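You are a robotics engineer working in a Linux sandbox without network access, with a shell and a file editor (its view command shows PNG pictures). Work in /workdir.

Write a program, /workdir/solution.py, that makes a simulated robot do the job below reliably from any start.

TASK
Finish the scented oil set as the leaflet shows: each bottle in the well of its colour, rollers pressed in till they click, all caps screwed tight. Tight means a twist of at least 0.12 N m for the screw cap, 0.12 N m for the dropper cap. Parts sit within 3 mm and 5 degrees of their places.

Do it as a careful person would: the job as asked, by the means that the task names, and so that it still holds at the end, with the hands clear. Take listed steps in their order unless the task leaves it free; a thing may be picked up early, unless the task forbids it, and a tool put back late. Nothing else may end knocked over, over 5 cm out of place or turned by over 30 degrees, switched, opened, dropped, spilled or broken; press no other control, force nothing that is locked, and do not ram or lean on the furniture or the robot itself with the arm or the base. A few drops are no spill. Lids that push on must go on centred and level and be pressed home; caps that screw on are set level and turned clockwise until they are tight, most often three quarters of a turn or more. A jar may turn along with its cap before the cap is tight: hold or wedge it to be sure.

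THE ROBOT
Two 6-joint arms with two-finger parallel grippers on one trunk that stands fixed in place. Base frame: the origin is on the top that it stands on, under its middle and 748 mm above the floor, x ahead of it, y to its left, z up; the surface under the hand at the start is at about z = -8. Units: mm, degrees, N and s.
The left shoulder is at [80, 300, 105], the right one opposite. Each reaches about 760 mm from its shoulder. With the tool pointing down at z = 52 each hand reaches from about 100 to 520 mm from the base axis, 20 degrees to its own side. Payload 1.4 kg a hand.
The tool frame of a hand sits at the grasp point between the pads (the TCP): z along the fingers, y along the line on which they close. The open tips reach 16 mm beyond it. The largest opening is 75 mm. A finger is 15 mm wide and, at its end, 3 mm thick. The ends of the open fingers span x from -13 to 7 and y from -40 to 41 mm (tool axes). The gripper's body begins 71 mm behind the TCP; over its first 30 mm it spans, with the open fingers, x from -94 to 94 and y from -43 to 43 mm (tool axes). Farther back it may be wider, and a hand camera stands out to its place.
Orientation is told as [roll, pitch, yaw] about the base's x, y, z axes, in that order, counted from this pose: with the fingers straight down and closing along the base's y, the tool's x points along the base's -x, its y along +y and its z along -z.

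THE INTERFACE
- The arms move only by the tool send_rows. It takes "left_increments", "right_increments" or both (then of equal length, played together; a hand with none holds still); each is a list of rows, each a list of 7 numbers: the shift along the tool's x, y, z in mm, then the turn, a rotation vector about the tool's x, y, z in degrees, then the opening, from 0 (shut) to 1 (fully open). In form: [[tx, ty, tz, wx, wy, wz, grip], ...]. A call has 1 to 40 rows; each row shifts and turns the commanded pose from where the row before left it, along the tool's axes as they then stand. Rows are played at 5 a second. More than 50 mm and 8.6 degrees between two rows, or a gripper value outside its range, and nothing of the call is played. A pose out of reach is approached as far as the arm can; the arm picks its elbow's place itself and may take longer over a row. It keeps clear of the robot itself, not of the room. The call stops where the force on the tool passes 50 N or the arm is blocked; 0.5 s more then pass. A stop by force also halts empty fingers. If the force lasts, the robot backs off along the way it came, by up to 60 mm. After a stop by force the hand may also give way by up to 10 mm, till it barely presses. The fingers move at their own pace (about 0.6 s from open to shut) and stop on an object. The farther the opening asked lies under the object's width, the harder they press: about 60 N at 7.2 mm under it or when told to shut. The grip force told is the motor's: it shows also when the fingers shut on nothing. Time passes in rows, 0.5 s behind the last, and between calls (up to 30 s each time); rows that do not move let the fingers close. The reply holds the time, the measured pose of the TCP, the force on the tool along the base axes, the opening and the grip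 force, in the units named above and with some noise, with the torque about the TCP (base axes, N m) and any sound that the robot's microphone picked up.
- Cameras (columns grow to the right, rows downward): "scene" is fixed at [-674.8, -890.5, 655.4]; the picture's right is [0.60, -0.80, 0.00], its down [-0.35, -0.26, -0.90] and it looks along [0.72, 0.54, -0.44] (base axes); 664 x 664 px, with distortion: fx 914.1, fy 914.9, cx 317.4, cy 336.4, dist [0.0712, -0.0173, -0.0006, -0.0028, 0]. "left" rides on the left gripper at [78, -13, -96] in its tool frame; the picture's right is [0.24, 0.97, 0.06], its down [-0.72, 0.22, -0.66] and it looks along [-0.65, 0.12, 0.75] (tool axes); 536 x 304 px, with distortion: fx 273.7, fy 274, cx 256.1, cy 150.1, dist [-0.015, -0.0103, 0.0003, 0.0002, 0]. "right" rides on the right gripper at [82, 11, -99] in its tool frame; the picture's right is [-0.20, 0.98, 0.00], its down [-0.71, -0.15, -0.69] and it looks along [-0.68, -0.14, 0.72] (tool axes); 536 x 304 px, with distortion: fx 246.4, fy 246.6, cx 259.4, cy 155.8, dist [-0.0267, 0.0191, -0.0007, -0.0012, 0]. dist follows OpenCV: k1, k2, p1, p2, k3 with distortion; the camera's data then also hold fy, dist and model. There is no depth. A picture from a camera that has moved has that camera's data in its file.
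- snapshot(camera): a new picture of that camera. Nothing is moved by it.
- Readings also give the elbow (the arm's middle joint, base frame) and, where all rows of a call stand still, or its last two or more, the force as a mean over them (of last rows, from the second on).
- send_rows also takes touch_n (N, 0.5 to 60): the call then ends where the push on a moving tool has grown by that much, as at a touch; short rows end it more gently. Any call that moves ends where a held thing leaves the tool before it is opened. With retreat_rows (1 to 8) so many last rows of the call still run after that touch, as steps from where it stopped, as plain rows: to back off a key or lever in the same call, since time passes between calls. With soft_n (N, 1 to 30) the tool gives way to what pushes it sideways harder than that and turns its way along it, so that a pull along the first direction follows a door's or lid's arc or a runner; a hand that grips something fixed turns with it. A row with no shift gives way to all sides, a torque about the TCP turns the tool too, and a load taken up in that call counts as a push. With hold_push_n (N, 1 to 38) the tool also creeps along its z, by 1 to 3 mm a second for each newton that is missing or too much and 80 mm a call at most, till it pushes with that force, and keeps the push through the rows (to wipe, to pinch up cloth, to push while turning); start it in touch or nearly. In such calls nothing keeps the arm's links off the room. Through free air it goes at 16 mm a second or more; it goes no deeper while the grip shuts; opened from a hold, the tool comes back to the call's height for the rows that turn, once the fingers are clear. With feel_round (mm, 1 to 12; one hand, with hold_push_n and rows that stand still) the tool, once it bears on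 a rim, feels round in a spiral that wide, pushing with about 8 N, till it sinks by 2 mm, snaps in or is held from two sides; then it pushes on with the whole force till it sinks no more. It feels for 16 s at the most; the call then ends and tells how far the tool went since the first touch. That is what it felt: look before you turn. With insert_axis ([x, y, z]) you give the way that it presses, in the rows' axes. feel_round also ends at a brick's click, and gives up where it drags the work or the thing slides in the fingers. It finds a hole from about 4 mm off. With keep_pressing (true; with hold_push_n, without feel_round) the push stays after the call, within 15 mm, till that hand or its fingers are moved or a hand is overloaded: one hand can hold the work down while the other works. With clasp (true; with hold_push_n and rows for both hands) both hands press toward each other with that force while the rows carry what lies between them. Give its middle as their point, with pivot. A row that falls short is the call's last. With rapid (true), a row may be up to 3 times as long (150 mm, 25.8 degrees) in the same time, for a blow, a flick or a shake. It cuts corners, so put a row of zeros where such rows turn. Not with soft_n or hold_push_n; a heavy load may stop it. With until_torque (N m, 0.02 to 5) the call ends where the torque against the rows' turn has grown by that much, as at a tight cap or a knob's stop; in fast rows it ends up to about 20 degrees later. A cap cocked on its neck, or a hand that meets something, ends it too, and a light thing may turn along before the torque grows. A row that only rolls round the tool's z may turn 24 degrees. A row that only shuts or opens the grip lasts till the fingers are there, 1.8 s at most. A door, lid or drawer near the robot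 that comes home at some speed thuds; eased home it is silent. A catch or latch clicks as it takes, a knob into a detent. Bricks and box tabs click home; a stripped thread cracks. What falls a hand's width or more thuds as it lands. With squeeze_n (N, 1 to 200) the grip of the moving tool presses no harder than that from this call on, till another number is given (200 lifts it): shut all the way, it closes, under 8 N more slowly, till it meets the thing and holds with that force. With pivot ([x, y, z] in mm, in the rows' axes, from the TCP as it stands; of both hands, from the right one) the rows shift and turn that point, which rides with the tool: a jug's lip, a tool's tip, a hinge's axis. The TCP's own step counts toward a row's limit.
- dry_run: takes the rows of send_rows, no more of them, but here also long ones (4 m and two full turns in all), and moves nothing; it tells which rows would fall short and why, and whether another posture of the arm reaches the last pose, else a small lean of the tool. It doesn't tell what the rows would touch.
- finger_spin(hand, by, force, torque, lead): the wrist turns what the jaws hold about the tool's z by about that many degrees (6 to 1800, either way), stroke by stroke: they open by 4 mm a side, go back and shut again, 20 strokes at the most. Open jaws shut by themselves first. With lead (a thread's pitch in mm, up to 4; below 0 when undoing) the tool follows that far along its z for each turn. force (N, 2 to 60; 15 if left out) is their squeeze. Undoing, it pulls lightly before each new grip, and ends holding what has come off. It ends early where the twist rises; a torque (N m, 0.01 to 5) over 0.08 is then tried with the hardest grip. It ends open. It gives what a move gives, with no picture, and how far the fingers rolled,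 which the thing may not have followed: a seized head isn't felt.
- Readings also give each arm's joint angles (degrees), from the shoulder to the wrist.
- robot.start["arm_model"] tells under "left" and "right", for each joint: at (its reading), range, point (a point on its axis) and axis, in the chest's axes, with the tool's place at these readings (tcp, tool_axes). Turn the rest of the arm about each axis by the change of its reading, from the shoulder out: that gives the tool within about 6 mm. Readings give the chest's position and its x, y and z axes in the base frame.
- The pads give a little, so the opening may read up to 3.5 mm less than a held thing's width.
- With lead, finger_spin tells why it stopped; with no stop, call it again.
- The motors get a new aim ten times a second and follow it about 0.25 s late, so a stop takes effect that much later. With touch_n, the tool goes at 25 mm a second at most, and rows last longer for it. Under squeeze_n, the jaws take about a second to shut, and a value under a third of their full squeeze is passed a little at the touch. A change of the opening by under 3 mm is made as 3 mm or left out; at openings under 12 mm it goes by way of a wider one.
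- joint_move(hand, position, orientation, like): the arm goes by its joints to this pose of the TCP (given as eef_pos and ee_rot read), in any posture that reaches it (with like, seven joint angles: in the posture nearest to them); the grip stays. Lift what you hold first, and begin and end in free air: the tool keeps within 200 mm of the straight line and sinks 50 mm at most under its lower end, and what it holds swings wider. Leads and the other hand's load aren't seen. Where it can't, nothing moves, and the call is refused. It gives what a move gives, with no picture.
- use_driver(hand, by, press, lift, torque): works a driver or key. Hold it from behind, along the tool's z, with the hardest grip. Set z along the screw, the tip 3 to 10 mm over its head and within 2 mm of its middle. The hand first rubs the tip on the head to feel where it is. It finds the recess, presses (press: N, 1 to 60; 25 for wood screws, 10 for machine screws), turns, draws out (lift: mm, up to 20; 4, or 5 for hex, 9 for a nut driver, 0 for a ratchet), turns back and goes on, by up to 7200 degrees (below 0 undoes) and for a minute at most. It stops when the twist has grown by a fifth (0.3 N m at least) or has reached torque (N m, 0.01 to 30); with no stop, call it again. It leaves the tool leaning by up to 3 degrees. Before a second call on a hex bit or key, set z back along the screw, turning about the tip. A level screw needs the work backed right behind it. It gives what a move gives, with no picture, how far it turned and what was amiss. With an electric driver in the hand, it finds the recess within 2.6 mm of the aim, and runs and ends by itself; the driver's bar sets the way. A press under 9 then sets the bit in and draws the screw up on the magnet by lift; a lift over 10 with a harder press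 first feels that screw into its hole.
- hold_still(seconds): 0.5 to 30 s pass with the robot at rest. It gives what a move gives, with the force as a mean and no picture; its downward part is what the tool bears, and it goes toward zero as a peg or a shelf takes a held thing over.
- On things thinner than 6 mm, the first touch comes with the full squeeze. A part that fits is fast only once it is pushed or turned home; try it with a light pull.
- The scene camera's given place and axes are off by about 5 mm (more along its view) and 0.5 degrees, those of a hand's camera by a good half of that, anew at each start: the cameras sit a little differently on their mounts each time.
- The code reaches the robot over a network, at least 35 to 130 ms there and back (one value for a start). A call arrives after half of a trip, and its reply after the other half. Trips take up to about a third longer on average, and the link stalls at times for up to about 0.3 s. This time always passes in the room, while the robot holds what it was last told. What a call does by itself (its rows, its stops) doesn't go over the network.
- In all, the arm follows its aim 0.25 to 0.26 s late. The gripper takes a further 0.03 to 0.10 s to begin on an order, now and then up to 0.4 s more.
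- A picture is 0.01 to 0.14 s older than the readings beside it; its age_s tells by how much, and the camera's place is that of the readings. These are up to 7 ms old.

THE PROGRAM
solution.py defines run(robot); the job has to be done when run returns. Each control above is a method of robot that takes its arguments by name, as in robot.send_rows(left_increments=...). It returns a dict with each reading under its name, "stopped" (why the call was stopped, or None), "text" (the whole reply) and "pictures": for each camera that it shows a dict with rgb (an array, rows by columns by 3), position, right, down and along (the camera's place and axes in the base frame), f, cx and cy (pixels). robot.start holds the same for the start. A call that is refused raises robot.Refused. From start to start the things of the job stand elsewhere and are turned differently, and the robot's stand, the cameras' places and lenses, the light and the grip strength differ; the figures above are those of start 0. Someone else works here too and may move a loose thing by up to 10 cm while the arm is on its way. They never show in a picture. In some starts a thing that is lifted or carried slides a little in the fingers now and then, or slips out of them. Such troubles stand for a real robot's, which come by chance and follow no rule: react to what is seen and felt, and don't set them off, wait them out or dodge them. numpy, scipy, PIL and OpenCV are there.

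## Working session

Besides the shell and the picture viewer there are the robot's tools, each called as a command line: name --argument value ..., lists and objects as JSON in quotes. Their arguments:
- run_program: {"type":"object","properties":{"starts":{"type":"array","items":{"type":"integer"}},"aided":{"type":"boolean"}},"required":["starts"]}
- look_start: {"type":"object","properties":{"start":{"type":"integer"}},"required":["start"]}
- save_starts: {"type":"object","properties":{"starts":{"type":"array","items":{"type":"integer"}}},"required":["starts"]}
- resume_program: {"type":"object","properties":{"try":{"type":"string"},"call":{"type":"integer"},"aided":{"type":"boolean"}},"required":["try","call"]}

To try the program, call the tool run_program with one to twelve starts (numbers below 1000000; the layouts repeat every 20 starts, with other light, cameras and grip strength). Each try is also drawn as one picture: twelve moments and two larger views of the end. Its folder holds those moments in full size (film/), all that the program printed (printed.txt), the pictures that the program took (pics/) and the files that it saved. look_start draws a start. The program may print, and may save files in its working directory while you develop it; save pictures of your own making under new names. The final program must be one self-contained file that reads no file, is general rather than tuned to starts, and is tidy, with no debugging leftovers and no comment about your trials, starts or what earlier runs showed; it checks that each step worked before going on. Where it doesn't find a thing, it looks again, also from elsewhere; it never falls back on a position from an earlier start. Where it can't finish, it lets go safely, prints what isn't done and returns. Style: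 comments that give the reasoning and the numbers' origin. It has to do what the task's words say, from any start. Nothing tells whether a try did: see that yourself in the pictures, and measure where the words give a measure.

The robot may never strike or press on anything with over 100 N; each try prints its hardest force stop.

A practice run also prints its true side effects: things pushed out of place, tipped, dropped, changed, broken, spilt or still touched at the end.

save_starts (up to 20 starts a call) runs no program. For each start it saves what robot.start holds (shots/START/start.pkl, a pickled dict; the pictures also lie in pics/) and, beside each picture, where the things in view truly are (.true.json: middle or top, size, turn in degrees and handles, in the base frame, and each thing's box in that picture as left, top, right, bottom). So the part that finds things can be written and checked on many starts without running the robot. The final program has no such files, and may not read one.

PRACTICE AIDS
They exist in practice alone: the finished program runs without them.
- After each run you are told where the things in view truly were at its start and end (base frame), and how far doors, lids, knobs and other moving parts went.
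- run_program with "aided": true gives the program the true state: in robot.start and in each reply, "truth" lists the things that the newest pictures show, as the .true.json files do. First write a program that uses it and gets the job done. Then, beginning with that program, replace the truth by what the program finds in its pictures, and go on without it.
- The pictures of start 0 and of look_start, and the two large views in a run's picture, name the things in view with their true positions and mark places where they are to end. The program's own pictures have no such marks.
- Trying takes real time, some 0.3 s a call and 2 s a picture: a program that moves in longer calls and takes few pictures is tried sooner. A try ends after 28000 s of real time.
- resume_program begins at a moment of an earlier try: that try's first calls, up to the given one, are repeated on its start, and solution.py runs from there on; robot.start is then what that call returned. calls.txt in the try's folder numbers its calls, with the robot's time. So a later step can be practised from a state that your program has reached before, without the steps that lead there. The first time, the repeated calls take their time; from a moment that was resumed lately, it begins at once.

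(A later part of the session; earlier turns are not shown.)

```bash
cd /workdir && cat src/h_plan.py src/k_job.py
```

```text
# ----------------------------------------------------------------------------------------
# Choosing grips. The small parts lie on their sides and have to end upright. The hand
# takes them leaning one way and sets them down leaning the other way.
# ----------------------------------------------------------------------------------------
# held: the thing's pose in the tool's axes. A grip that isn't firm only serves to get it into the open.
Grip = collections.namedtuple("Grip", "held width opening liking firm")
Hold = collections.namedtuple("Hold", "merit hand grip spin")  # spin: about the thing's axis
Carry = collections.namedtuple("Carry", "merit take give thing colour spare")
GOOD_ENOUGH = 7.5  # the merit of a carry with some mm of room and some degrees for the joints
# Where a thing is gripped: height on its axis, how much lower the tips reach when they
# come from above, how far past the axis when they come from the side, and the radius there.
# The first place is the best; the others are for things that are hard to get at.
GRIP_PLACES = {"roller": [(3.9, 2.7, 5.2, ROLLER_RADIUS), (3.9, 1, 2.5, ROLLER_RADIUS), (-6, -1.5, 4, PLUG_RADIUS)],
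               "cap": [(19, 7, 8, CAP_RADIUS), (26, 3, 3, CAP_RADIUS), (5, 3, 3, CAP_RADIUS)],
               "dropper": [(9, 4.5, 8.5, COLLAR_RADIUS), (9, 2, 3, COLLAR_RADIUS), (36, 4, 6, BULB_RADIUS)],
               **dict.fromkeys(COLOURS, [(46, 8, 8, SMALL_BOTTLE.half), (52, 5, 4, SMALL_BOTTLE.half),
                                         (65, 4, 4, NECK_RADIUS + 1)]),
               "marigold": [(49, 8, 10, BIG_BOTTLE.half), (55, 5, 4, BIG_BOTTLE.half), (69, 4, 4, NECK_RADIUS + 1)]}
RISE = 50  # mm that the hand comes straight down, and goes straight up again
LEANS = [0, 15, 30, 40, 46, 52, 58, 63, 68, 73, 90, 105, 120, 135, 180]


def side_grip(kind, scale, lean, slack, place=0):
    """The pads on opposite sides, with the thing's top leaning toward the camera."""
    height, lower, bite, radius = np.multiply(GRIP_PLACES[kind][place], scale)
    sine, cosine = np.sin(lean * RAD), np.cos(lean * RAD)
    past = (bite - TIP_HALF) * sine + TIP_HALF * (1 - abs(cosine)) * np.sign(sine)
    if kind == "roller" and 46 < lean < 80 and not place:  # else the slanted edges would bear on the neck
        height += 11 * np.tan((lean - 46) * RAD)
    held = shift(*TIP_MIDDLE) @ turn("y", 180 - lean) @ shift(past, 0, lower * cosine - height)
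    liking = slack / 4 - abs(lean) / 40 * (kind in COLOURS) - 1.5 * place
    return Grip(held, 2 * radius, 2 * radius + slack, liking, place <= (kind in COLOURS))


def cross_grip(kind, scale, yaw, lean):
    """The pads on the two ends, or askew across the thing, for one that lies against a wall."""
    _, _, bite, radius = np.multiply(GRIP_PLACES[kind][0], scale)
    corners = scale * SHAPES[kind].bounds.corners
    if kind == "dropper":  # by its collar, where that stands out over the bulb
        corners, bite = scale * SHAPES[kind].solids[0].corners, -radius / 2
    held = turn("z", yaw) @ turn("x", 90) @ shift(z=-scale * MIDDLE[kind])
    across = apply(held, corners)[:, 1]
    centred = shift(1, np.ptp(across) / 2 - across.max(), lean / 12 - bite)
    held = shift(*TIP_MIDDLE) @ turn("y", -lean) @ centred @ held
    return Grip(held, np.ptp(across), np.ptp(across) + 7, -1.0 * (yaw % 180 > 0), False)


def all_grips(kind, scale):
    leans = sorted({sign * lean for lean in LEANS for sign in (1, -1)})[1:]
    grips = [side_grip(kind, scale, lean, slack) for lean in leans for slack in (11, 5)]
    grips += [side_grip(kind, scale, lean, 7, place) for lean in range(-160, 181, 20) for place in (1, 2)]
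    if kind not in COLOURS:
        grips += [cross_grip(kind, scale, end + yaw, lean) for end in (0, 180) for lean in (0, 20, 35)
                  for yaw in ((0,) if kind == "dropper" else (0, -25, 25, -50, 50))]
    return {(hand, index): grip for hand in SIDE for index, grip in enumerate(grips)}


def from_above_table(rig, hand, grip, tools):
    """Which poses of the tool have the jaws about level and the whole hand over the table.
    A grip that is only planned needs room to turn out 3 degrees otherwise."""
    own = rig.hand_balls(hand, grip.opening)
    margins = 0.3 + own[:, 3] + 3 * RAD * np.maximum(-own[:, 2], 0) * (not rig.load(hand))
    over = (apply(tools, own[:, :3])[..., 2] > margins).all(1)
    return over & (np.abs(tools[:, 2, 1]) < 0.4) & (tools[:, 2, 2] < -0.15)


def holds(rig, thing, pose, grips, rise=RISE):
    """For each hand's grips, the best way to hold a thing at a pose and to lift it from there.
    The merit counts room for the hand and for the joints, jaws that close level, and the view."""
    world, best, aim = rig.world, {}, apply(pose, GRIP_PLACES[thing.kind][0][0] * Z)
    spins = QUARTERS if thing.kind in COLOURS else turn("z", np.arange(0, 360, 10))
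    bodies, heights = world.bodies([thing]), shift(z=[0, 10, rise / 2, rise])[:, None]
    for (hand, index), grip in grips.items():
        tools = pose @ spins @ inv(grip.held)
        if not (usable := from_above_table(rig, hand, grip, tools)).any():
            continue
        tools = heights @ tools
        q = world.joints(hand, tools)
        room = np.minimum(joint_room(q[:2]).min(0), joint_room(q[2:]).min(0) + 8)
        if not (usable := usable & (room > 1)).any():
            continue
        tools, q = tools[:, usable], q[:, usable]
        gaps = rig.clearance(hand, q.reshape(-1, 6), grip.opening, [thing], table=-4).reshape(4, -1).min(0)
        if gaps.max() <= 0.8:
            continue
        # The other camera tells most if it can look along the line on which the jaws close.
        facing = np.abs(tools[0, :, :3, 1] @ unit(shoulder(OTHER[hand]) - pose[:3, 3])) * (pose[2, 2] > 0.9)
        blind = hidden(aim, (tools[2] @ world.mount(hand))[:, :3, 3], bodies)
        tried = sum(np.exp(-(norm(q[1] - mishap) / 35) ** 2) for mishap in thing.mishaps[hand])
        merits = (2 * np.log(np.clip(gaps, 0.8, 9)) - 99 * (gaps <= 0.8)
                  + np.minimum(room[usable], 16) / 8 - np.abs(q[0, :, 4] - 90) / 90
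                  - 8 * np.abs(tools[0, :, 2, 1]) + facing - 2 * blind - 2.5 * tried)
        best[hand, index] = Hold(merits.max() + rig.whim(), hand, grip, spins[usable][merits.argmax()])
    return best


def best_grips(rig, found, pose):
    """The best grips of some holds, of those that also suit a thing that rests like this."""
    ranked = sorted(found.items(), key=lambda item: -item[1].merit - item[1].grip.liking)
    return dict([(key, hold.grip) for key, hold in ranked
                 if from_above_table(rig, hold.hand, hold.grip, pose @ QUARTERS @ inv(hold.grip.held)).any()][:24])


def best_carry(first, second):
    """The best grip that serves at two poses: its merit and its two holds, or None."""
    pairs = [(min(a.merit, b.merit) + (a.merit + b.merit) / 4 + a.grip.liking, a, b)
             for key, a in first.items() if (b := second.get(key))]
    return max(pairs, key=lambda pair: pair[0], default=None)


def open_rests(world, thing, axes):
    """Sets of poses in which a thing may be put down: upright if its foot is wide, lying, or else
    with these axes, from which it will find its own rest."""
    choices = [np.eye(4)] * (thing.kind not in ("roller", "dropper")) + [turn("y", 90), axes]
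    rests = np.array([set_down(thing.kind, choice, np.arange(0, 360, 30)) for choice in choices])
    rests[..., :3, 3] *= world.scale
    return list(rests)


def spare_places(rig, thing, rests, goal, *legs):
    """Poses on open table where a thing can be put down for a new grip, the likeliest first: near
    its goal, and in easy reach for the grips that bring it there and for those that take it on."""
    world = rig.world
    places = np.stack(grid(np.arange(140, 501, 36), np.arange(-576, 577, 36), [0]), 1)
    room = np.minimum(room_at(places + 10 * Z, world.bodies([thing]), 90), on_map(world.table, places) - 50)
    place, rest = grid(np.nonzero(room > (72 if thing.kind == "dropper" else 42))[0], range(len(rests)))
    poses, places = shift(*places[place].T) @ rests[rest], places[place]
    merits = room[place] / 30 - norm(places - goal[:3, 3]) / 400 - (places[:, 0] < 170)
    merits += rig.random.random(len(poses))
    for grips, weight in zip(legs, (3, 1)):
        best = np.full(len(poses), -40.0)
        for (hand, _), grip in grips.items():
            to_tools = QUARTERS @ inv(grip.held)
            for to_tool in to_tools[from_above_table(rig, hand, grip, shift(z=8) @ rests[0] @ to_tools)]:
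                best = np.maximum(best, joint_room(world.joints(hand, poses @ to_tool)))
        merits += np.minimum(best, 16) / 8 + 2 * weight * (best > 2)
    return poses[np.argsort(-merits)[:16]]


def holds_on(rig, thing):
    return holds(rig, thing, rig.world.pose(thing), all_grips(thing.kind, rig.world.scale))


def plans_via_spare(rig, thing, here, there, goal):
    """Carries from the holds here to spare places, judged also by how it goes on from those to
    the holds there, if it is to go on."""
    world, plans = rig.world, []
    tipping = {key: grip for key, grip in all_grips(thing.kind, world.scale).items()
               if grip.firm and -0.72 < grip.held[2, 2] < -0.5}  # from lying to upright
    *proper, as_it_is = open_rests(world, thing, world.pose(thing))
    for rests in (*proper, as_it_is):
        if plans and rests is as_it_is or not (bring := best_grips(rig, here, rests[0])):
            continue
        fetch = best_grips(rig, there or {}, rests[0]) or tipping
        for pose in spare_places(rig, thing, rests, goal, bring, fetch):
            between = holds(rig, thing, pose, bring | fetch)
            if first := best_carry(here, between):
                second = first if there is None else best_carry(between, there)
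                onward = second[0] if second else len(between.keys() & fetch.keys()) / 4 - 20
                plans.append(Carry(min(first[0], onward) - 2, *first[1:], thing, None, pose))
                if plans[-1].merit > GOOD_ENOUGH:
                    return plans
    return plans


def plan_aside(rig, things):
    """A carry that takes the first of these things that can be gripped out of the way, or None."""
    for thing in things:
        if plans := plans_via_spare(rig, thing, holds_on(rig, thing), None, rig.world.pose(thing)):
            return max(plans, key=lambda plan: plan.merit)
    return None


def plan_carry(rig, options, seats, loose):
    """The best carry, out of pairs of a thing and a colour's seat. Where no grip serves at both
    ends, the thing goes to a spare place; where there is no grip at all, its neighbour does."""
    world, here, there, plans = rig.world, {}, {}, []
    for thing, colour in options:
        if thing not in here:
            here[thing] = holds_on(rig, thing)
        if colour not in there:
            firm = {key: grip for key, grip in all_grips(thing.kind, world.scale).items() if grip.firm}
            there[colour] = holds(rig, thing, seat_pose(world, seats[colour]), firm, seats[colour].entry + 25)
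        if direct := best_carry(here[thing], there[colour]):
            plans.append(Carry(*direct, thing, colour, None))
    if not any(plan.merit > GOOD_ENOUGH for plan in plans):
        thing, colour = max(options, key=lambda option: (len(here[option[0]]), len(there[option[1]])))
        plans += plans_via_spare(rig, thing, here[thing], there[colour], seat_pose(world, seats[colour]))
    if not plans:
        distances = {other: min(norm(world.middle(other) - world.middle(stuck)) for stuck in here)
                     for other in loose if other not in here and other.anchor is not None}
        neighbours = [other for other in sorted(distances, key=distances.get) if distances[other] < 110]
        if aside := plan_aside(rig, neighbours):
            return aside
        for thing in here:  # to be looked for anew: it may have been moved since, or been mistaken
            world.lose(thing)
        raise NoWay(f"no grip on the {options[0][0].kind}")
    best = max(plans, key=lambda plan: plan.merit)
    log("plan", best.thing.kind, world.middle(best.thing).round(), best.merit, best.take.hand, "lean", round(np.arctan2(best[1].grip.held[0, 2], -best[1].grip.held[2, 2]) / RAD), "slack", round(best[1].grip.opening - best[1].grip.width), "w", round(best[1].grip.width), best[1].merit, best[2].merit, len(plans), best.colour or best.spare[:2, 3].round())  # DEV
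    return best


def plan_delivery(rig, carry, seats, goal):
    """Where a held thing can go with the grip that it truly has: the best of the seats, or else
    the first spare place that will do. Returns the carry to there."""
    world, thing = rig.world, carry.thing
    grips = {(thing.carrier, 0): carry.take.grip._replace(held=world.own_pose(thing))}
    plans = [carry._replace(give=hold, colour=colour) for colour, seat in seats.items()
             for hold in holds(rig, thing, seat_pose(world, seat), grips, seat.entry + 25).values()]
    if plans:
        log("deliver", [(plan.colour, round(plan.give.merit)) for plan in plans])  # DEV
        return max(plans, key=lambda plan: plan.give.merit)
    spare = [] if carry.spare is None else [carry.spare]
    spare += [pose for rests in open_rests(world, thing, DOWN @ world.own_pose(thing))
              for pose in spare_places(rig, thing, rests, goal, grips)]
    for drop, pose in itertools.product((0, 3, 8), spare):  # the fingers may stand out beyond it
        for hold in holds(rig, thing, shift(z=drop) @ pose, grips).values():
            log("deliver", drop, pose[:2, 3].round())  # DEV
            return carry._replace(give=hold, colour=None, spare=pose)
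    raise NoWay(f"nowhere to put the {thing.kind}")




# ----------------------------------------------------------------------------------------
# The job, in the leaflet's order: bottles, rollers, screw caps, dropper cap.
# ----------------------------------------------------------------------------------------
PARTS = {**dict.fromkeys(COLOURS, 1), "cap": 3, "dropper": 1, "roller": 3}  # big ones are sought first
# Heights over a bottle's foot at which a part first meets it, rests loosely, and is home.
HEIGHTS = {"roller": (76, 69.3, 68), "cap": (77.3, 63.3, 63.3 - THREAD), "dropper": (122, 67.8, 67.8 - THREAD)}
STUCK = {"bottle": 2.5, "roller": 6, "cap": 4, "dropper": 4}  # higher over its rest, a part is put in anew
IN_WELL = [0.35, 0.35, 0.1, 0.2, 0.2, 1.2]  # the play of a bottle in its well
TRIES = 14  # for each part, regrips included


class Job:
    def __init__(self, robot):
        self.rig = Rig(robot)
        self.world = self.rig.world
        self.troubles = (Setback, robot.Refused, ValueError)  # the last: from NaN joints, out of reach
        self.todo = {"bottle": list(COLOURS), "roller": list(COLOURS[:3]),
                     "cap": list(COLOURS[:3]), "dropper": ["marigold"]}
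        self.rack, self.wells, self.bottles = None, {}, {}
        self.loose = []  # the parts that aren't in place yet
        self.placed = {}  # the others, by step and colour
        self.carry, self.deliveries = None, 0  # the plan for what is in a hand, and the tries with that grip
        self.doubts = self.presses = 0  # since the last part was put in: unclear grips, and pushes on it

    def survey(self):
        world, (self.rack, views) = self.world, calibrate(self.rig)
        plain = table_maps(views, [], ["table"])["table"]
        world.fixtures += find_leaflet(views)
        world.table = free_table(plain, world.pose(self.rack), world.bodies())
        find_holder(world, views)
        self.wells = read_labels(world, self.rack, views)
        self.loose = [world.add(kind) for kind, count in PARTS.items() for _ in range(count)]
        self.bottles = {thing.kind: thing for thing in self.loose if thing.kind in COLOURS}
        self.persist(lambda: self.find_parts(views))
        world.table = free_table(plain, world.pose(self.rack), world.bodies())  # the parts explain more of it

    def find_parts(self, views):
        """What isn't found now is sought again when its turn comes."""
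        kinds = [[thing for thing in self.loose if thing.kind == kind] for kind in PARTS]
        if missing := [things for things in kinds if not find(self.rig, things, views, off_table=False)]:
            views = views + views_into_corners(self.rig)
        for things in missing:
            find(self.rig, things, views)
        return True

    def seat(self, step, colour):
        scale = self.world.scale
        if step == "bottle":
            return Seat(self.rack, shift(*scale * self.wells[colour]), scale * (RACK_TOP - WELL_FLOOR))
        meets, rests, _ = scale * np.array(HEIGHTS[step])
        return Seat(self.bottles[colour], shift(z=rests), meets - rests)

    def loosen(self, colour):
        """A bottle that has been touched may have shifted within its well's play."""
        self.world.put(self.bottles[colour], self.world.pose(self.bottles[colour]), IN_WELL)

    def in_the_way(self, colour):
        """The loose parts that lie in or over a bottle's well."""
        world, foot = self.world, seat_pose(self.world, self.seat("bottle", colour))[:3, 3]
        shaft = row_of_balls(foot + 8 * Z, foot + 60 * Z, world.scale * GRIP_PLACES[colour][0][3], 4)
        return [thing for thing in world.known() if thing in self.loose and thing.kind != colour
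                and gap_to_bodies(shaft[None], [(thing.shape, world.sized(world.pose(thing)))]) < 0]

    def seek(self, step, things):
        """Find what is needed next. A part that was lost over a seat may have dropped into it."""
        for thing in sorted(things, key=lambda thing: thing.last_seen is None):
            if thing.anchor is not None or thing.last_seen is None and any(
                    other.anchor is not None and other.kind == thing.kind for other in things):
                continue
            for colour in self.todo[step] if thing.last_seen is not None else []:
                near = norm((seat_pose(self.world, self.seat(step, colour))[:3, 3] - thing.last_seen)[:2]) < 30
                if near and thing.kind in (step, colour) and self.sight(thing, step, colour) is not None:
                    return self.place(thing, step, colour)
            find_again(self.rig, [thing])
        if step != "bottle" and all(thing.anchor is None for thing in things):
            self.seek_on_bottles(step, max(things, key=lambda thing: thing.last_seen is not None))

    def seek_on_bottles(self, step, thing):
        """A part that is nowhere else may be on a bottle, and may have drawn that out of its well."""
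        last_seen = thing.last_seen
        for colour in self.todo[step]:
            self.measure("bottle", colour)
            if self.sight(thing, step, colour) is not None:
                return self.place(thing, step, colour)
            thing.last_seen = last_seen

    def take(self, step):
        """Pick up whichever part is easiest, or first what blocks a well."""
        rig = self.rig
        things = [thing for thing in self.loose if thing.kind == step or step == "bottle" and thing.kind in COLOURS]
        self.seek(step, things)
        if any(thing not in self.loose for thing in things):
            return
        for thing in self.loose if step == "bottle" else []:  # another missing part may lie in a well
            if thing not in things and thing.anchor is None and (thing.last_seen is not None or rig.setbacks > 2):
                find_again(rig, [thing])
        rig.park_both()
        self.deliveries = 0
        for colour in self.todo["bottle"]:
            if blocking := self.in_the_way(colour):
                sunk = blocking[0].kind == "roller" and self.world.middle(blocking[0])[2] < RACK_TOP
                self.carry = None if sunk else plan_aside(rig, blocking)
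                if not self.carry:
                    half = self.world.scale * dict(WELLS)[self.wells[colour][1]]
                    self.carry = dig_out(rig, blocking[0], self.seat("bottle", colour), half)
                    return
                break
        else:
            seats = {colour: self.seat(step, colour) for colour in self.todo[step]}
            options = [(thing, colour) for thing in things for colour in seats
                       if thing.anchor is not None and thing.kind in (step, colour)]
            if not options:
                raise Setback(f"no {step} was found")
            self.carry = plan_carry(rig, options, seats, self.loose)
        pick_up(rig, self.carry.thing, self.carry.take)

    def place(self, thing, step, colour):
        self.loose.remove(thing)
        self.placed[step, colour] = thing
        self.doubts = self.presses = 0

    def deliver(self, step):
        """Take the held part to its place, or to where it can be gripped better."""
        rig, world, carry, thing = self.rig, self.world, self.carry, self.carry.thing
        self.deliveries += 1
        check_held(rig, thing, carry.take)
        if thing.kind not in COLOURS and (carry.colour or self.deliveries > 1) and not inspect(rig, thing):
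            self.doubts += 1
            if self.doubts % 3:  # lay it down and grip it anew; but poor light may never show it better
                carry = carry._replace(colour=None)
        seats = {colour: self.seat(step, colour) for colour in self.todo[step]
                 if carry.colour and thing.kind in (step, colour) and self.deliveries <= 3}
        self.carry = carry._replace(spare=None)  # a second try goes elsewhere
        carry = plan_delivery(rig, carry, seats, seat_pose(world, self.seat(step, self.todo[step][0])))
        rig.forget_sounds()
        seat = seats[carry.colour] if carry.colour else table_seat(world, self.rack, carry.spare)
        try:
            put_down(rig, thing, carry.give, seat)
        except Setback:
            if not (carry.colour and rig.heard("snap")):  # else it would take its bottle along
                raise
        self.carry = None
        if carry.colour:
            self.place(thing, step, carry.colour)
        let_go(rig, carry.give.hand)
        if not carry.colour:
            world.lose(thing)  # it may roll

    def sight(self, thing, step, colour):
        """Look for a part in its seat. Returns how high it is over where it rests loosely, or None."""
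        world = self.world
        if step != "bottle":
            self.loosen(colour)
        seat, scores = self.seat(step, colour), []
        lowest = 0 if step == "bottle" else HEIGHTS[step][2] - HEIGHTS[step][1]
        world.put(thing, seat_pose(world, seat), [0.6, 0.6, 1 if step == "bottle" else 5, 0, 0, 1.5])
        for view in itertools.islice(views_round(self.rig, world.middle(thing) + 8 * Z, [180, 230, 290], 58), 4):
            if step != "bottle":
                track(world, view, seat.host)
            scores.append(track(world, view, thing) or 0)
            if sum(score > SEEN for score in scores) >= 2 and height_over(world, thing, seat) > lowest - 3:
                self.rig.park_both()
                log("measure", step, colour, height_over(world, thing, seat))  # DEV
                return height_over(world, thing, seat)
        world.lose(thing)
        return None

    def measure(self, step, colour):
        thing = self.placed[step, colour]
        if (height := self.sight(thing, step, colour)) is not None:
            return height
        if step != "bottle":
            self.measure("bottle", colour)  # it may have gone with its bottle
        self.undo(step, colour)
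        raise Lost(thing)

    def undo(self, step, colour):
        """Count a part as loose again. What is fast on a bottle goes with it, unseen."""
        self.loose.append(self.placed.pop((step, colour)))
        self.todo[step] += [colour] * (colour not in self.todo[step])
        for rider in HEIGHTS if step == "bottle" else []:
            if (rider, colour) in self.placed:
                self.world.lose(self.placed[rider, colour])

    def finish(self, step, colour):
        """Press or screw a part home, and make sure that it is."""
        rig, thing = self.rig, self.placed[step, colour]
        height = self.measure(step, colour)
        aside = norm((self.world.pose(thing) - seat_pose(self.world, self.seat(step, colour)))[:2, 3])
        cocked = step == "roller" and (aside > 2.5 or self.presses >= 2)  # 2.5 mm: it leans by over 10 degrees
        if (height > STUCK[step] or cocked) and not rig.heard("snap"):
            self.undo(step, colour)
            raise Setback(f"the {step} ({colour}) hasn't gone down")
        if step == "roller" and not rig.heard("snap"):
            self.presses += 1
            press_in(rig, thing)
        if step in ("cap", "dropper"):
            depth = self.world.scale * THREAD
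            screw_on(rig, thing, self.world.pose(thing)[2, 3] - height - depth)
            if self.measure(step, colour) > -0.45 * depth:
                raise Setback(f"the {colour} bottle's {step} is tight too high up")
        self.loosen(colour)
        self.todo[step].remove(colour)
        for rider, (_, _, home) in HEIGHTS.items():
            if (rider, colour) in self.placed and self.placed[rider, colour].anchor is None:
                pose = self.world.pose(self.bottles[colour]) @ shift(z=self.world.scale * home)
                self.world.put(self.placed[rider, colour], pose, ON_BOTTLE)

    def recover(self, trouble, keep=True):
        """Take the hands out of the way. What has gone astray counts as lost; what is still held
        is kept for another try."""
        print(f"Setback: {trouble}")
        log("SETBACK", trouble)  # DEV
        rig, world, astray = self.rig, self.world, getattr(trouble, "thing", None)
        if self.carry:
            self.carry.thing.mishaps[self.carry.take.hand].append(rig.arms[self.carry.take.hand].q)
        if self.carry and (isinstance(trouble, Slipped) or not keep or not self.carry.thing.carrier):
            astray = self.carry.thing
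        elif not self.carry:  # a thing that is being drawn from a well has no plan yet
            astray = astray or rig.load("left") or rig.load("right")
        if astray in self.loose:
            world.lose(astray)
            self.carry = None
        elif astray in self.bottles.values() and astray.kind not in self.todo["bottle"]:
            self.todo["bottle"].append(astray.kind)
        # The hand that only watched goes first, as it stands in the other's way.
        for hand in sorted(SIDE, key=lambda hand: rig.arms[hand].at_work):
            with contextlib.suppress(*self.troubles):
                if self.carry and rig.load(hand):
                    relax(rig, hand)
                    rig.lift(hand, np.clip(175 - world.tool(hand)[2, 3], 0, 70))
                    continue
                if rig.arms[hand].at_work:
                    let_go(rig, hand)
                rig.park(hand)

    def advance(self):
        """Do the next thing that is due. Returns whether that has finished a part."""
        step = next(step for step, colours in self.todo.items() if colours)
        colour = next((colour for colour in self.todo[step] if (step, colour) in self.placed), None)
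        checkpoint(self, "JOB " + step)  # DEV
        if colour and not self.carry:
            self.finish(step, colour)
            return True
        if not self.carry:
            self.take(step)
        if self.carry:
            self.deliver(step)
        return False

    def persist(self, attempt):
        """Repeat an attempt till it says that it is done."""
        self.rig.setbacks = 0
        for _ in range(TRIES):
            try:
                if attempt():
                    return
            except self.troubles as trouble:
                self.rig.setbacks += 1
                self.recover(trouble)
        raise Setback("too many tries")

    def work(self):
        if self.rack is None:  # DEV
            self.survey()
        while any(self.todo.values()):
            self.persist(self.advance)
        self.rig.park_both()


def run(robot):
    job = Job(robot)
    try:
        job.work()
    except job.troubles as trouble:
        job.recover(trouble, keep=False)
    left = [f"{step} ({colour})" for step, colours in job.todo.items() for colour in colours]
    print("Not done: " + ", ".join(left) if left else "The set is finished.")
```

```bash
cd /workdir && cat src/f_rig.py src/b_arm.py; cat tmp/dg2.py
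```

```text
# ----------------------------------------------------------------------------------------
# Moving the arms among the things. For this an arm is a cloud of balls (x, y, z, radius).
# ----------------------------------------------------------------------------------------
def row_of_balls(a, b, radius, pitch):
    count = int(norm(np.subtract(b, a)) / pitch) + 2
    return np.linspace([*a, radius], [*b, radius], count)


# A finger with its pad at y = 0, in rows: z, half its thickness, and where its slanted edge is.
FINGER_BALLS = np.vstack([row_of_balls((7.3 - half, half, z), (edge + half, half, z), half, 3 + 1.5 * half)
                          for z, half, edge in ((14, 1.5, -3.5), (9.5, 1.8, -7.5), (4, 2.2, -12.5),
                                                (-3, 2.7, -19), (-11, 3.3, -26), (-20, 5, -35),
                                                (-30, 7, -46), (-41, 10, -62), (-55, 12, -95))])
PALM_BALLS = np.vstack([np.stack(grid([-80, -60, -40, -20, 2], [-42, -21, 0, 21, 42], [-72], [17]), 1),
                        row_of_balls((-44, 0, -105), (-44, 0, -185), 39, 30), [(-76, 0, -98, 25)]])
LINK_BALLS = [np.array([(10, 0, 0, 65)]), row_of_balls((0, 0, 50), (0, 0, UPPER_ARM), 52, 45),
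              row_of_balls((20, 0, 55), (*FOREARM[:1], 0, FOREARM[1]), 46, 45),
              np.array([(0, 0, 0, 54), (45, 0, -25, 44), (55, 0, -WRIST_DROP, 49)])]
JOINT_SETS = np.array(list(itertools.product((0, 1), repeat=6)))
SCATTER = 0.1  # degrees by which a joint that moves misses its mark
SOFT = {"soft_n": 30}  # near things the tool gives way; it also keeps to its rows better so
ROOM = 18  # mm to keep from things on the way, as the arm cuts corners


def carried(pose, balls):
    centres = apply(pose, balls[:, :3])
    return np.concatenate([centres, np.broadcast_to(balls[:, 3:], centres.shape[:-1] + (1,))], -1)


def thinned(balls):
    """All the big balls and a third of the others."""
    radii = balls.reshape(-1, *balls.shape[-2:])[0, :, 3]
    return balls[..., (radii > 20) | (np.arange(len(radii)) % 3 == 0), :]


def gap_to_bodies(balls, bodies, most=40.0):
    """For each cloud of balls, its least distance from the bodies, up to a limit."""
    gaps = np.full(balls.shape[:-1], float(most))
    centres, radii = balls[..., :3], balls[..., 3]
    low, high = (centres - radii[..., None]).min((0, 1)), (centres + radii[..., None]).max((0, 1))
    for shape, pose in bodies:
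        corners = apply(pose, shape.bounds.corners)
        if np.any(corners.min(0) > high + most) or np.any(corners.max(0) < low - most):
            continue
        outside = np.maximum(corners.min(0) - centres, centres - corners.max(0)).max(-1)
        near = outside - radii < gaps
        own = apply(inv(pose), centres[near])
        gap = np.min([solid.gap(own) for solid in shape.solids], 0) * norm(pose[:3, 0])
        gaps[near] = np.minimum(gaps[near], gap - radii[near])
    return gaps.min(-1)


def room_at(points, bodies, most=40.0):
    balls = np.insert(points, 3, 0, axis=-1).reshape(-1, 1, 4)
    return gap_to_bodies(balls, bodies, most).reshape(points.shape[:-1])


def gap_between(balls, others):
    a, b = balls[..., :3], np.swapaxes(others[..., :3], -1, -2)
    apart = np.sqrt(np.sum(a * a, -1, keepdims=True) + np.sum(b * b, -2, keepdims=True) - 2 * a @ b)
    return (apart - balls[..., None, 3] - others[..., None, :, 3]).min((-1, -2))


class Rig:
    """Both arms with their cameras, and what is known of the room."""

    def __init__(self, robot):
        self.robot, self.world = robot, World(robot.start)
        self.arms = {hand: Arm(robot, hand, self.world.set_posture) for hand in SIDE}
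        self.random = np.random.default_rng(0)
        self.setbacks = 0  # with the present part
        self.vain = collections.defaultdict(list)  # where each kind of thing was looked for in vain
        self.trails = {hand: [] for hand in SIDE}  # the postures by which each arm came

    def look(self, hand):
        view = View(hand, self.robot.snapshot(camera=hand)["pictures"][hand], dict(self.world.postures))
        self.world.enter(view)
        return view

    def catch_up(self):
        """Return to the present after going over older pictures."""
        for arm in self.arms.values():
            arm.report()

    def whim(self, count=None):
        """Something to add to merits, so that what has failed isn't tried in just the same way."""
        return 0.6 * min(self.setbacks, 5) * (self.random.random(count) - 0.5)

    def heard(self, sound):
        return any(sound in arm.sounds for arm in self.arms.values())

    def forget_sounds(self):
        for arm in self.arms.values():
            arm.sounds = ""

    def load(self, hand):
        return next((thing for thing in self.world.known() if thing.carrier == hand), None)

    def hand_balls(self, hand, width):
        """The gripper and its camera, in the tool's axes."""
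        camera = apply(self.world.mount(hand), -13 * Z)
        finger = FINGER_BALLS + [0, width / 2, 0, 0]
        return np.vstack([finger, finger * [1, -1, 1, 1], PALM_BALLS, [(*camera, 28)],
                          row_of_balls((0, 0, -125), camera, 13, 25)])

    def arm_balls(self, hand, q, width, load=None, as_read=False):
        """The balls of the arm's near links, of its forearm, and of all beyond that."""
        frames, held = (links if as_read else self.world.frames)(hand, q), [self.hand_balls(hand, width)]
        for solid in load.shape.solids if load else []:
            axis = np.outer(np.sort(solid.corners[:, 2])[[0, -1]], Z)
            ends = apply(self.world.sized(self.world.own_pose(load)), axis)
            held.append(row_of_balls(*ends, norm(solid.corners[:, :2]).max(), 8))
        clouds = [*map(carried, frames, LINK_BALLS), carried(frames[-1], np.vstack(held))]
        return np.concatenate(clouds[:2], -2), clouds[2], np.concatenate(clouds[3:], -2)

    def gap_to_robot(self, hand, q, width, load, as_read):
        """How far an arm stays from itself, the other arm and the stands. The robot judges that
        by the readings, with margins that are up to 25 mm wider than the balls."""
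        other = self.arms[OTHER[hand]]
        near, forearm, far = map(thinned, self.arm_balls(hand, q, width, load, as_read))
        theirs = np.vstack(self.arm_balls(other.hand, other.q, other.width, self.load(other.hand), as_read))
        gaps = [gap_between(far, near) + 10,
                gap_between(np.concatenate([near, forearm, far], -2), thinned(theirs)) - (28 if as_read else 10)]
        if as_read:  # it takes an arm's foot plate for a sausage, give or take 5 mm
            from_plate = far[..., :3] - [60, 0, 20]
            from_plate[..., 1] = np.maximum(np.abs(np.abs(far[..., 1]) - 300) - 75, 0)
            gaps += [0.7 * (norm(from_plate) - 47 - far[..., 3]).min(-1),
                     0.7 * gap_to_bodies(far, ROBOT_BASE[:1], 60)]
        return np.min(gaps, 0)

    def clearance(self, hand, q, width=None, without=(), load=None, table=0.0):
        """For each posture, how far the arm stays from the table, the things and the robot."""
        if len(q) > 100:  # in batches, for memory's sake
            return np.concatenate([self.clearance(hand, half, width, without, load, table)
                                   for half in np.array_split(q, 2)])
        width = self.arms[hand].width if width is None else width
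        outer = np.concatenate(self.arm_balls(hand, q, width, load)[1:], -2)
        loads = [thing for thing in self.world.known() if thing.carrier]
        # Ahead, whatever ends the free table may be a jar, and those are up to 160 mm tall.
        unexplored = np.max([on_map(self.world.table, outer[..., :3]) + 20,
                             outer[..., 2] - 160, 200 - outer[..., 0]], 0)
        return np.min([gap_to_bodies(outer, self.world.bodies([*without, *loads])),
                       (np.minimum(outer[..., 2] - table, unexplored) - outer[..., 3]).min(-1),
                       2 * norm(q[:, None] - self.arms[hand].barred).min(1) - 20,
                       *(self.gap_to_robot(hand, q, width, load, as_read) for as_read in (False, True))], 0)

    def route(self, hand, goal, room=ROOM):
        """The shortest free way to a posture: straight, or by higher or earlier postures."""
        def gaps(q):  # twice the room over the table, where a small part may lie unnoticed
            far = self.arm_balls(hand, q, self.arms[hand].width)[2]
            return np.minimum(self.clearance(hand, q, load=self.load(hand)), (far[..., 2] - far[..., 3]).min(-1) / 2)

        ends = np.array([self.arms[hand].q, goal])
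        end_gaps = gaps(ends)

        def is_free(q):
            # Where an end of the way is close to something, the way may be so near that end.
            needed = (end_gaps - 3 + 0.5 * norm(q[:, None] - ends)).min(1)
            return gaps(q) >= np.minimum(room, needed)

        @functools.cache
        def leg_is_free(a, b):
            return is_free(np.linspace(stops[a], stops[b], int(lengths[a, b] / 2.5))).all()

        between = np.linspace(*ends, 5)
        raised = joints_for(hand, shift(z=[30, 70, 130])[:, None] @ links(hand, between)[-1]).reshape(-1, 6)
        high = [(swing, *fold, *wrist, q[5]) for q in between[::2] for swing in (q[0], q[0] / 3)
                for fold in ((-15, 105), (5, 85)) for wrist in (q[3:5], (60, 90))]
        stops = np.vstack([raised[np.isfinite(raised).all(1)], high, *self.trails[hand][-8:]])
        stops = np.clip(stops, JOINT_LOW, JOINT_HIGH)
        stops = np.vstack([ends, stops[is_free(stops)]])
        lengths = norm(stops[:, None] - stops) + 10
        while True:
            before, way = dijkstra(lengths, indices=0, return_predecessors=True)[1], [1]
            if before[1] < 0 and room == ROOM:
                return self.route(hand, goal, ROOM / 2.5)
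            if before[1] < 0:
                raise NoWay(f"no free way for the {hand} arm")
            while way[0]:
                way.insert(0, before[way[0]])
            blocked = next((leg for leg in zip(way, way[1:]) if not leg_is_free(*leg)), None)
            if not blocked:
                return list(stops[way[1:]])
            lengths[blocked] = np.inf

    def go(self, hand, q):
        arm = self.arms[hand]
        if not arm.aim_known:
            with contextlib.suppress(self.robot.Refused):
                arm.jump(np.clip(arm.q, JOINT_LOW, JOINT_HIGH))
        way = self.route(hand, q)
        self.trails[hand] += way
        arm.follow(way + [q], pace=0.55 if self.load(hand) else 1.0)  # what slips isn't flung far
        arm.free_droop = arm.droop

    def park(self, hand):
        q = mirrored(hand, [-40, -25, 110, 70, 90, 0])
        if norm(q - self.arms[hand].q) > 5:
            self.go(hand, q)
            with contextlib.suppress(self.robot.Refused):
                self.arms[hand].jump(q)

    def park_both(self):
        with contextlib.suppress(NoWay):  # the right arm may be in its way
            self.park("left")
        self.park("right")
        self.park("left")

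    def leaned(self, hand, tool):
        """The posture for a tool pose. Where the wrist can't bend that far, the tool leans outward."""
        q = self.world.joints(hand, tool)
        for _ in range(6):
            over = np.nan_to_num(np.maximum(q[..., 3] - JOINT_HIGH[3] + 0.5, 0))
            hinge = shift(*np.moveaxis(tool[..., :3, 3], -1, 0)) @ turn("z", q[..., 0])
            tool = hinge @ turn("y", -0.55 * over) @ inv(hinge) @ tool
            q = self.world.joints(hand, tool)
        return q

    def nearest_posture(self, hand, tool):
        q = self.leaned(hand, tool)
        if np.min(joint_room(q)) < -3:
            raise NoWay(f"out of the {hand} arm's reach")
        return q

    def slide(self, hand, tool, step=8.0, **options):
        """Take the tool straight to a pose, by so many millimetres or degrees a row."""
        start = self.world.tool(hand)
        way = as_six(inv(start) @ tool)
        shares = np.linspace(0, 1, int(norm(way) / step) + 2)[1:]
        path = self.nearest_posture(hand, start @ nudge(np.outer(shares, way)))
        self.arms[hand].follow(list(path), **SOFT, **options)

    def lift(self, hand, height):
        """Go straight up, as far as the arm can."""
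        path = self.leaned(hand, shift(z=np.arange(6, height + 7, 7)) @ self.world.tool(hand))
        if path := list(itertools.takewhile(lambda q: joint_room(q) > -3, path)):
            self.arms[hand].follow(path, **SOFT)

    def miss(self, hand, tool, point):
        """How far a point of the tool is from where this pose has it, and the turn that is left."""
        now = self.world.tool(hand)
        return np.append(apply(tool, point) - apply(now, point), as_six(tool @ inv(now))[3:])

    def steer(self, hand, tool, tolerance, point, **options):
        """One step to a pose. Each joint that moves adds scatter, so only those worth it are
        moved. The tolerance is for x, y and z of a point of the tool, and the turns about these."""
        arm, error = self.arms[hand], self.miss(hand, tool, point) / tolerance
        effect = np.hstack([levers(hand, arm.q, point) * RAD, joint_axes(links(hand, arm.q))[1]]) / tolerance
        effects = effect.T * JOINT_SETS[1:, None]
        steps = np.linalg.pinv(effects, 1e-3) @ error
        left = norm((effects @ steps[..., None])[..., 0] - error) ** 2 + SCATTER ** 2 * np.sum(effects ** 2, (1, 2))
        left += 1e3 * (joint_room(arm.q + steps) < min(0.5, joint_room(arm.q) - 0.01))
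        arm.follow([arm.q + steps[left.argmin()]], **SOFT, **options)

    def settle(self, hand, tool, tolerance, point, tries=8):
        """Steer till the tool is within the tolerance. Returns whether it was so at once."""
        for steps in range(tries):
            if norm(self.miss(hand, tool, point) / tolerance) < 1:
                break
            self.steer(hand, tool, tolerance, point)
        log("  settle", steps, self.miss(hand, tool, point))  # DEV
        return steps == 0

    def viewpoints(self, hand, target, distances, slants):
        """Postures that show a point 10 degrees beyond the fingertips, and the camera's places.
        `slants` are angles of the sight from the vertical."""
        tips = apply(inv(self.world.mount(hand)), TIP_Z * Z)
        around, slant, roll, distance = grid(np.arange(0, 360, 20), slants, np.arange(0, 360, 30), distances)
        cameras = (shift(*target) @ turn("z", around) @ turn("x", 180 + slant) @ turn("z", roll)
                   @ shift(z=-distance) @ turn("x", heading(tips[::-1]) - 10))
        q = self.world.joints(hand, cameras @ inv(self.world.mount(hand)))
        # With the wrist over the shoulder, the arm's errors can't be foreseen well.
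        good = (joint_room(q) > 3) & (norm((links(hand, q)[4][:, :3, 3] - shoulder(hand))[:, :2]) > 95)
        return q[good], cameras[good, :3, 3]

    def go_to_best(self, hand, q, merits, headroom=0.0):
        """Go to the best of the postures that is free. Returns whether there was one."""
        ranked = q[np.argsort(-merits)[:np.isfinite(merits).sum()]]
        for first in range(0, min(len(ranked), 900), 30):
            batch = ranked[first:first + 30]
            for posture in batch[self.clearance(hand, batch, load=self.load(hand), table=headroom) > ROOM][:1]:
                with contextlib.suppress(NoWay):
                    self.go(hand, posture)
                    return True
        return False


# ----------------------------------------------------------------------------------------
# The arms. Link lengths are those of robot.start["arm_model"]; both arms are described
# with the right arm's signs for the six joints that move.
# ----------------------------------------------------------------------------------------
SIDE = {"left": 1, "right": -1}
OTHER = {"left": "right", "right": "left"}
UPPER_ARM, FOREARM, WRIST_DROP, WRIST_TO_TCP = 264.0, (245.0, 60.0), 74.0, (-44.0, 0.0, -166.3)
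JOINT_LOW = np.array([-145, -60, 20, -86.8, 8, -116.5])  # less the folded and stretched ends
JOINT_HIGH = np.array([145, 115, 165, 86.8, 172, 116.5])
DOWN = turn("y", 180)  # the tool's axes at roll = pitch = yaw = 0
STIFFNESS = np.array([80, 80, 80, 10, 10, 10]) * RAD  # N m a degree, measured by pressing
FRICTION = np.array([0.17, 0.52, 0.47, 0.34, 0.32, 0.34])  # degrees that a joint trails its aim
FREE_FORCE = 10  # N: the most that friction alone makes of the force reading


def shoulder(hand):
    return np.array([60.0, 300.0 * SIDE[hand], 105.0])


def mirrored(hand, q):
    """A posture of the right arm, for either arm."""
    return np.array(q, float) if hand == "right" else np.multiply(q, [-1, 1, 1, 1, -1, -1]) + [0, 0, 0, 0, 180.0, 0]


def links(hand, q):
    """The frames of turret, upper arm, forearm, wrist, hand and tool."""
    q = np.moveaxis(np.asarray(q, float), -1, 0)
    steps = [shift(*shoulder(hand)) @ turn("z", q[0]),
             shift(20) @ turn("y", q[1]),
             shift(z=UPPER_ARM) @ turn("y", q[2] - 90),
             shift(FOREARM[0], 0, FOREARM[1]) @ turn("y", q[3] - 90),
             shift(z=-WRIST_DROP) @ turn("x", 90 - q[4]),
             turn("z", -q[5]) @ shift(*WRIST_TO_TCP) @ DOWN]
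    return list(itertools.accumulate(steps, np.matmul))


def joints_for(hand, tool):
    """The joint angles that give a tool pose, elbow up; NaN where it is too far."""
    axes = tool[..., :3, :3] @ DOWN[:3, :3]
    wrist = tool[..., :3, 3] - axes @ WRIST_TO_TCP - shoulder(hand)
    swing = heading(wrist)
    axes = turn("z", -swing)[..., :3, :3] @ axes
    pitch = np.arctan2(axes[..., 0, 2], axes[..., 2, 2])
    lean = np.arcsin(np.clip(axes[..., 1, 2], -1, 1))
    roll = np.arctan2(-axes[..., 1, 0], axes[..., 1, 1])
    out = norm(wrist[..., :2]) - 20 + WRIST_DROP * np.sin(pitch)
    up = wrist[..., 2] + WRIST_DROP * np.cos(pitch)
    forearm = np.hypot(*FOREARM)
    cosine = (out ** 2 + up ** 2 - UPPER_ARM ** 2 - forearm ** 2) / (2 * UPPER_ARM * forearm)
    bend = np.arccos(np.where(np.abs(cosine) < 1, cosine, np.nan))
    lift = np.arctan2(out, up) - np.arctan2(forearm * np.sin(bend), UPPER_ARM + forearm * cosine)
    elbow = bend + np.arctan2(FOREARM[1], FOREARM[0])
    angles = [swing * RAD, lift, elbow, pitch - lift - elbow + np.pi, lean + np.pi / 2, roll]
    return np.stack(angles, -1) / RAD


def joint_room(q):
    """Degrees left to the nearest joint limit."""
    return np.nan_to_num(np.minimum(q - JOINT_LOW, JOINT_HIGH - q).min(-1), nan=-99.0)


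def joint_axes(frames):
    """A point on each joint's axis, and the axis."""
    along = (Z, Y, Y, Y, -X, Z)
    axes = np.stack([f[..., :3, :3] @ a for f, a in zip(frames, along)], -2)
    return np.stack([f[..., :3, 3] for f in frames[:5] + frames[4:5]], -2), axes


def levers(hand, q, point):
    """How a point on the tool moves, in mm for each radian of each joint (6 x 3)."""
    frames = links(hand, q)
    origins, axes = joint_axes(frames)
    return np.cross(axes, apply(frames[-1], point)[..., None, :] - origins)


def weight_torques(hand, q):
    """Roughly what the arm's weight puts on each joint, in N m. Only the pattern counts:
    how far a joint yields to it is estimated from the pictures."""
    frames = links(hand, q)
    origins, axes = joint_axes(frames)
    torques = np.zeros(np.shape(q))
    masses = [(1.47, (0, 0, 132)), (0.98, (122, 0, 54)), (0.47, (55, 0, -60)),
              (0.4, (0, 0, -37)), (0.7, (-44, 0, -86))]
    for link, (kg, centre) in enumerate(masses, 1):
        arm = (apply(frames[link], centre)[..., None, :] - origins) / 1000
        torques[..., :link + 1] += np.sum(axes * np.cross(arm, -9.81 * kg * Z), -1)[..., :link + 1]
    return torques


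def read_tool(reply, hand):
    tool = shift(*reply[f"{hand}_eef_pos"])
    tool[:3, :3] = Rotation.from_euler("xyz", reply[f"{hand}_ee_rot"], degrees=True).as_matrix()
    return tool @ DOWN


Posture = collections.namedtuple("Posture", "q way width")


class Slipped(Setback):
    """What a hand held has left it."""


class Arm:
    """Drives one arm by its joint angles, as the motors read them.

    Each joint sticks until its aim is some tenths of a degree away, which makes several
    millimetres at the fingers. So the aim is kept ahead of each joint: by its friction in
    the direction in which it is to go, and by a droop. Both are learnt from the readings.
    """

    def __init__(self, robot, hand, listener):
        self.robot, self.hand, self.listener = robot, hand, listener
        self.take_reading(robot.start)
        self.aim, self.aim_known = self.q.copy(), False
        self.opening = self.width
        self.way = np.zeros(6)  # +1 or -1: how each joint moved last
        self.droop = self.free_droop = np.zeros(6)  # as it is now, and as it was last in free air
        self.friction = FRICTION.copy()
        self.lead_cov = np.diag([0.3 ** 2] * 6 + [0.04 ** 2] * 6)
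        self.sounds, self.at_work = "", False  # at work: with its fingers round a thing
        self.barred = [np.full(6, 999.0)]  # postures at which the robot has stopped the arm short of its body
        self.report()

    def report(self):
        self.listener(self.hand, Posture(self.q, self.way, self.width))

    def take_reading(self, reply):
        self.reply = reply
        self.q = joints_for(self.hand, read_tool(reply, self.hand))
        if not self.q[2] > JOINT_LOW[2]:  # the tool's pose is the finer reading, but not for a straight elbow
            self.q = mirrored(self.hand, np.delete(reply[f"{self.hand}_joint angles"], 2))
        self.width = reply[f"{self.hand}_grip_width"]
        self.force = np.array(reply[f"{self.hand}_force"])
        self.moment = np.array(reply[f"{self.hand}_moment"])

    def note(self, reply):
        before = self.q
        self.take_reading(reply)
        self.way = np.where(np.abs(self.q - before) > 0.12, np.sign(self.q - before), self.way)
        self.report()
        self.sounds += str(reply.get("heard", ""))

    def jump(self, q):
        """Set the aim outright, in free air. Rows only add to it, each call with some error."""
        tool = links(self.hand, q)[-1] @ DOWN
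        angles = Rotation.from_matrix(tool[:3, :3]).as_euler("xyz", degrees=True)
        self.note(self.robot.joint_move(
            hand=self.hand, position=tool[:3, 3].tolist(), orientation=angles.tolist(),
            like=self.reply[f"{self.hand}_joint angles"]))
        self.aim, self.aim_known, self.droop = np.array(q, float), True, np.zeros(6)
        self.lead_cov[:6, :6] += 0.3 ** 2 * np.eye(6)

    def lose_aim(self):
        """The robot has moved the aim by itself. The droop makes up for that till the next jump."""
        self.aim, self.aim_known = self.q + self.droop, False
        self.lead_cov[:6, :6] += 0.5 ** 2 * np.eye(6)

    def send(self, aims, pace=1.0, **options):
        """Play aims for the joints as rows, cut up to stay under 50 mm and 8.6 degrees."""
        path = [self.aim]
        for aim in np.clip(aims, JOINT_LOW - [0, 20, 4, 0, 4, 0], JOINT_HIGH):
            begin = path[-1]
            tools = links(self.hand, np.linspace(begin, aim, 9))[-1]
            steps = as_six(inv(tools[:-1]) @ tools[1:])
            count = int(8 / pace * max(norm(steps[:, :3]).max() / 42, norm(steps[:, 3:]).max() / 7.8)) + 1
            path += list(np.linspace(begin, aim, count + 1)[1:])
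        tools = links(self.hand, np.array(path))[-1]
        rows = [[*step, min(self.opening / 75, 1.0)]
                for step in as_six(inv(tools[:-1]) @ tools[1:]).tolist()]
        for first in range(0, len(rows), 40):
            chunk = rows[first:first + 40]
            self.note(self.robot.send_rows(**{f"{self.hand}_increments": chunk}, **options))
            self.aim = path[first + len(chunk)]
            reason = self.reply["stopped"] or next((key for key in self.reply if "out of reach" in key), None)
            if reason:
                log("STOP", [l for l in self.reply["text"].splitlines() if "reach" in l or "stop" in l])  # DEV
                self.lose_aim()
                self.barred += [self.q] * ("robot's body" in self.reply["text"])
                trouble = Slipped if "left the tool" in reason else Setback if self.reply["stopped"] else NoWay
                raise trouble(f"the {self.hand} arm was stopped: {reason}")

    def lead_for(self, force, point, q=None):
        """The lead that makes a point of the tool press with a force."""
        return levers(self.hand, self.q if q is None else q, point) @ force / 1000 / STIFFNESS

    def follow(self, path, push=0.0, contact=np.zeros(6), **options):
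        """Go through a list of joint angles. The aim of a joint that is to stay goes to the
        middle of its dead band. `push` is a further lead, to press on something. `contact` is
        the lag that a touch may cause, which isn't learnt as droop; with None, nothing is."""
        start, last, way, aims = self.q, self.q, np.zeros(6), []
        for q in path:
            going = np.abs(q - last) > 0.015
            way = np.where(going, np.sign(q - last), way)
            last = np.where(going, q, last)
            aims.append(q + self.droop + way * self.friction)
        self.send(np.add(aims, push), **options)
        gone = self.q - start
        self.lead_cov[:6, :6] += (0.035 ** 2 + 0.2 ** 2 * min(np.abs(gone).max() / 20, 2)) * np.eye(6)
        if norm(self.force) > 1.7 * FREE_FORCE:
            self.droop = self.free_droop
            raise Setback(f"the {self.hand} hand has met something")
        if contact is not None and norm(self.force) < FREE_FORCE:
            way = np.where((way == 0) & (np.abs(gone) > 0.2), np.sign(gone), way)
            self.learn_leads(way, 0.1 ** 2 * np.eye(6) + np.outer(contact, contact) + np.diag(100 * (way == 0)))

    def learn_leads(self, way, noise):
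        """A Kalman filter's update, from how far the joints have stayed behind their aims."""
        slopes = np.hstack([np.eye(6), np.diag(way)])
        gain = self.lead_cov @ slopes.T @ inv(slopes @ self.lead_cov @ slopes.T + noise)
        change = gain @ (self.aim - self.q - self.droop - way * self.friction)
        self.droop = np.clip(self.droop + change[:6], -6, 6)
        self.friction = np.clip(self.friction + change[6:], 0.3 * FRICTION, 1.5 * FRICTION)
        self.lead_cov -= gain @ slopes @ self.lead_cov

    def grip(self, opening, **options):
        self.opening = float(opening)
        self.send([self.aim], **options)


import sys;sys.path[:0]=['/workdir/build','/workdir/dev']
from go import *
core.log=lambda *a:None
R=Run(sys.argv[1]);job=R.ck(min(int(os.path.basename(f)[2:-4]) for f in glob.glob(R.d+'/ck*.pkl')));rig,w=job.rig,job.world
for c in COLOURS: w.put(job.bottles[c],seat_pose(w,job.seat('bottle',c)),IN_WELL)
for k in('roller','cap'):
    for t,c in zip([t for t in job.loose if t.kind==k],COLOURS): w.put(t,seat_pose(w,job.seat(k,c)),IN_WELL)
for h in SIDE: rig.arms[h].q=mirrored(h,[-40,-25,110,70,90,0])
d=[t for t in job.loose if t.kind=='dropper'][0];rp=w.pose(job.rack);rack=[(job.rack.shape,w.sized(rp))]
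own=np.vstack([row_of_balls(*np.outer(np.sort(s.corners[:,2])[[0,-1]],Z),norm(s.corners[:,:2]).max(),3) for s in d.shape.solids])*w.scale
for side,y,yaw in itertools.product((1,-1),(60,-90),(90,-90,70,-110)):
    base=w.sized(np.eye(4))@set_down('dropper',turn('y',97),np.array([yaw]))[0]
    for x in np.arange(120,20,-0.5):
        p=rp@shift(side*x,y,0)@rigid(base)
        pts=apply(w.sized(p),d.shape.solids[0].corners);pts=np.vstack([apply(w.sized(p),s.corners) for s in d.shape.solids])
        if room_at(pts,rack).min()<0.7: break
    if room_at(pts,w.bodies([d,job.rack])).min()<0: continue
    w.put(d,p,ON_TABLE);t=time.time()
    try: c=plan_carry(rig,[(d,'marigold')],{'marigold':job.seat('dropper','marigold')},[d]);r=(round(c.merit,1),c.colour,round(c.take.grip.width),c.take.grip.firm)
    except Setback as e: r=str(e)
    print(sys.argv[1],side,y,yaw,x,r,round(time.time()-t),flush=True)
```

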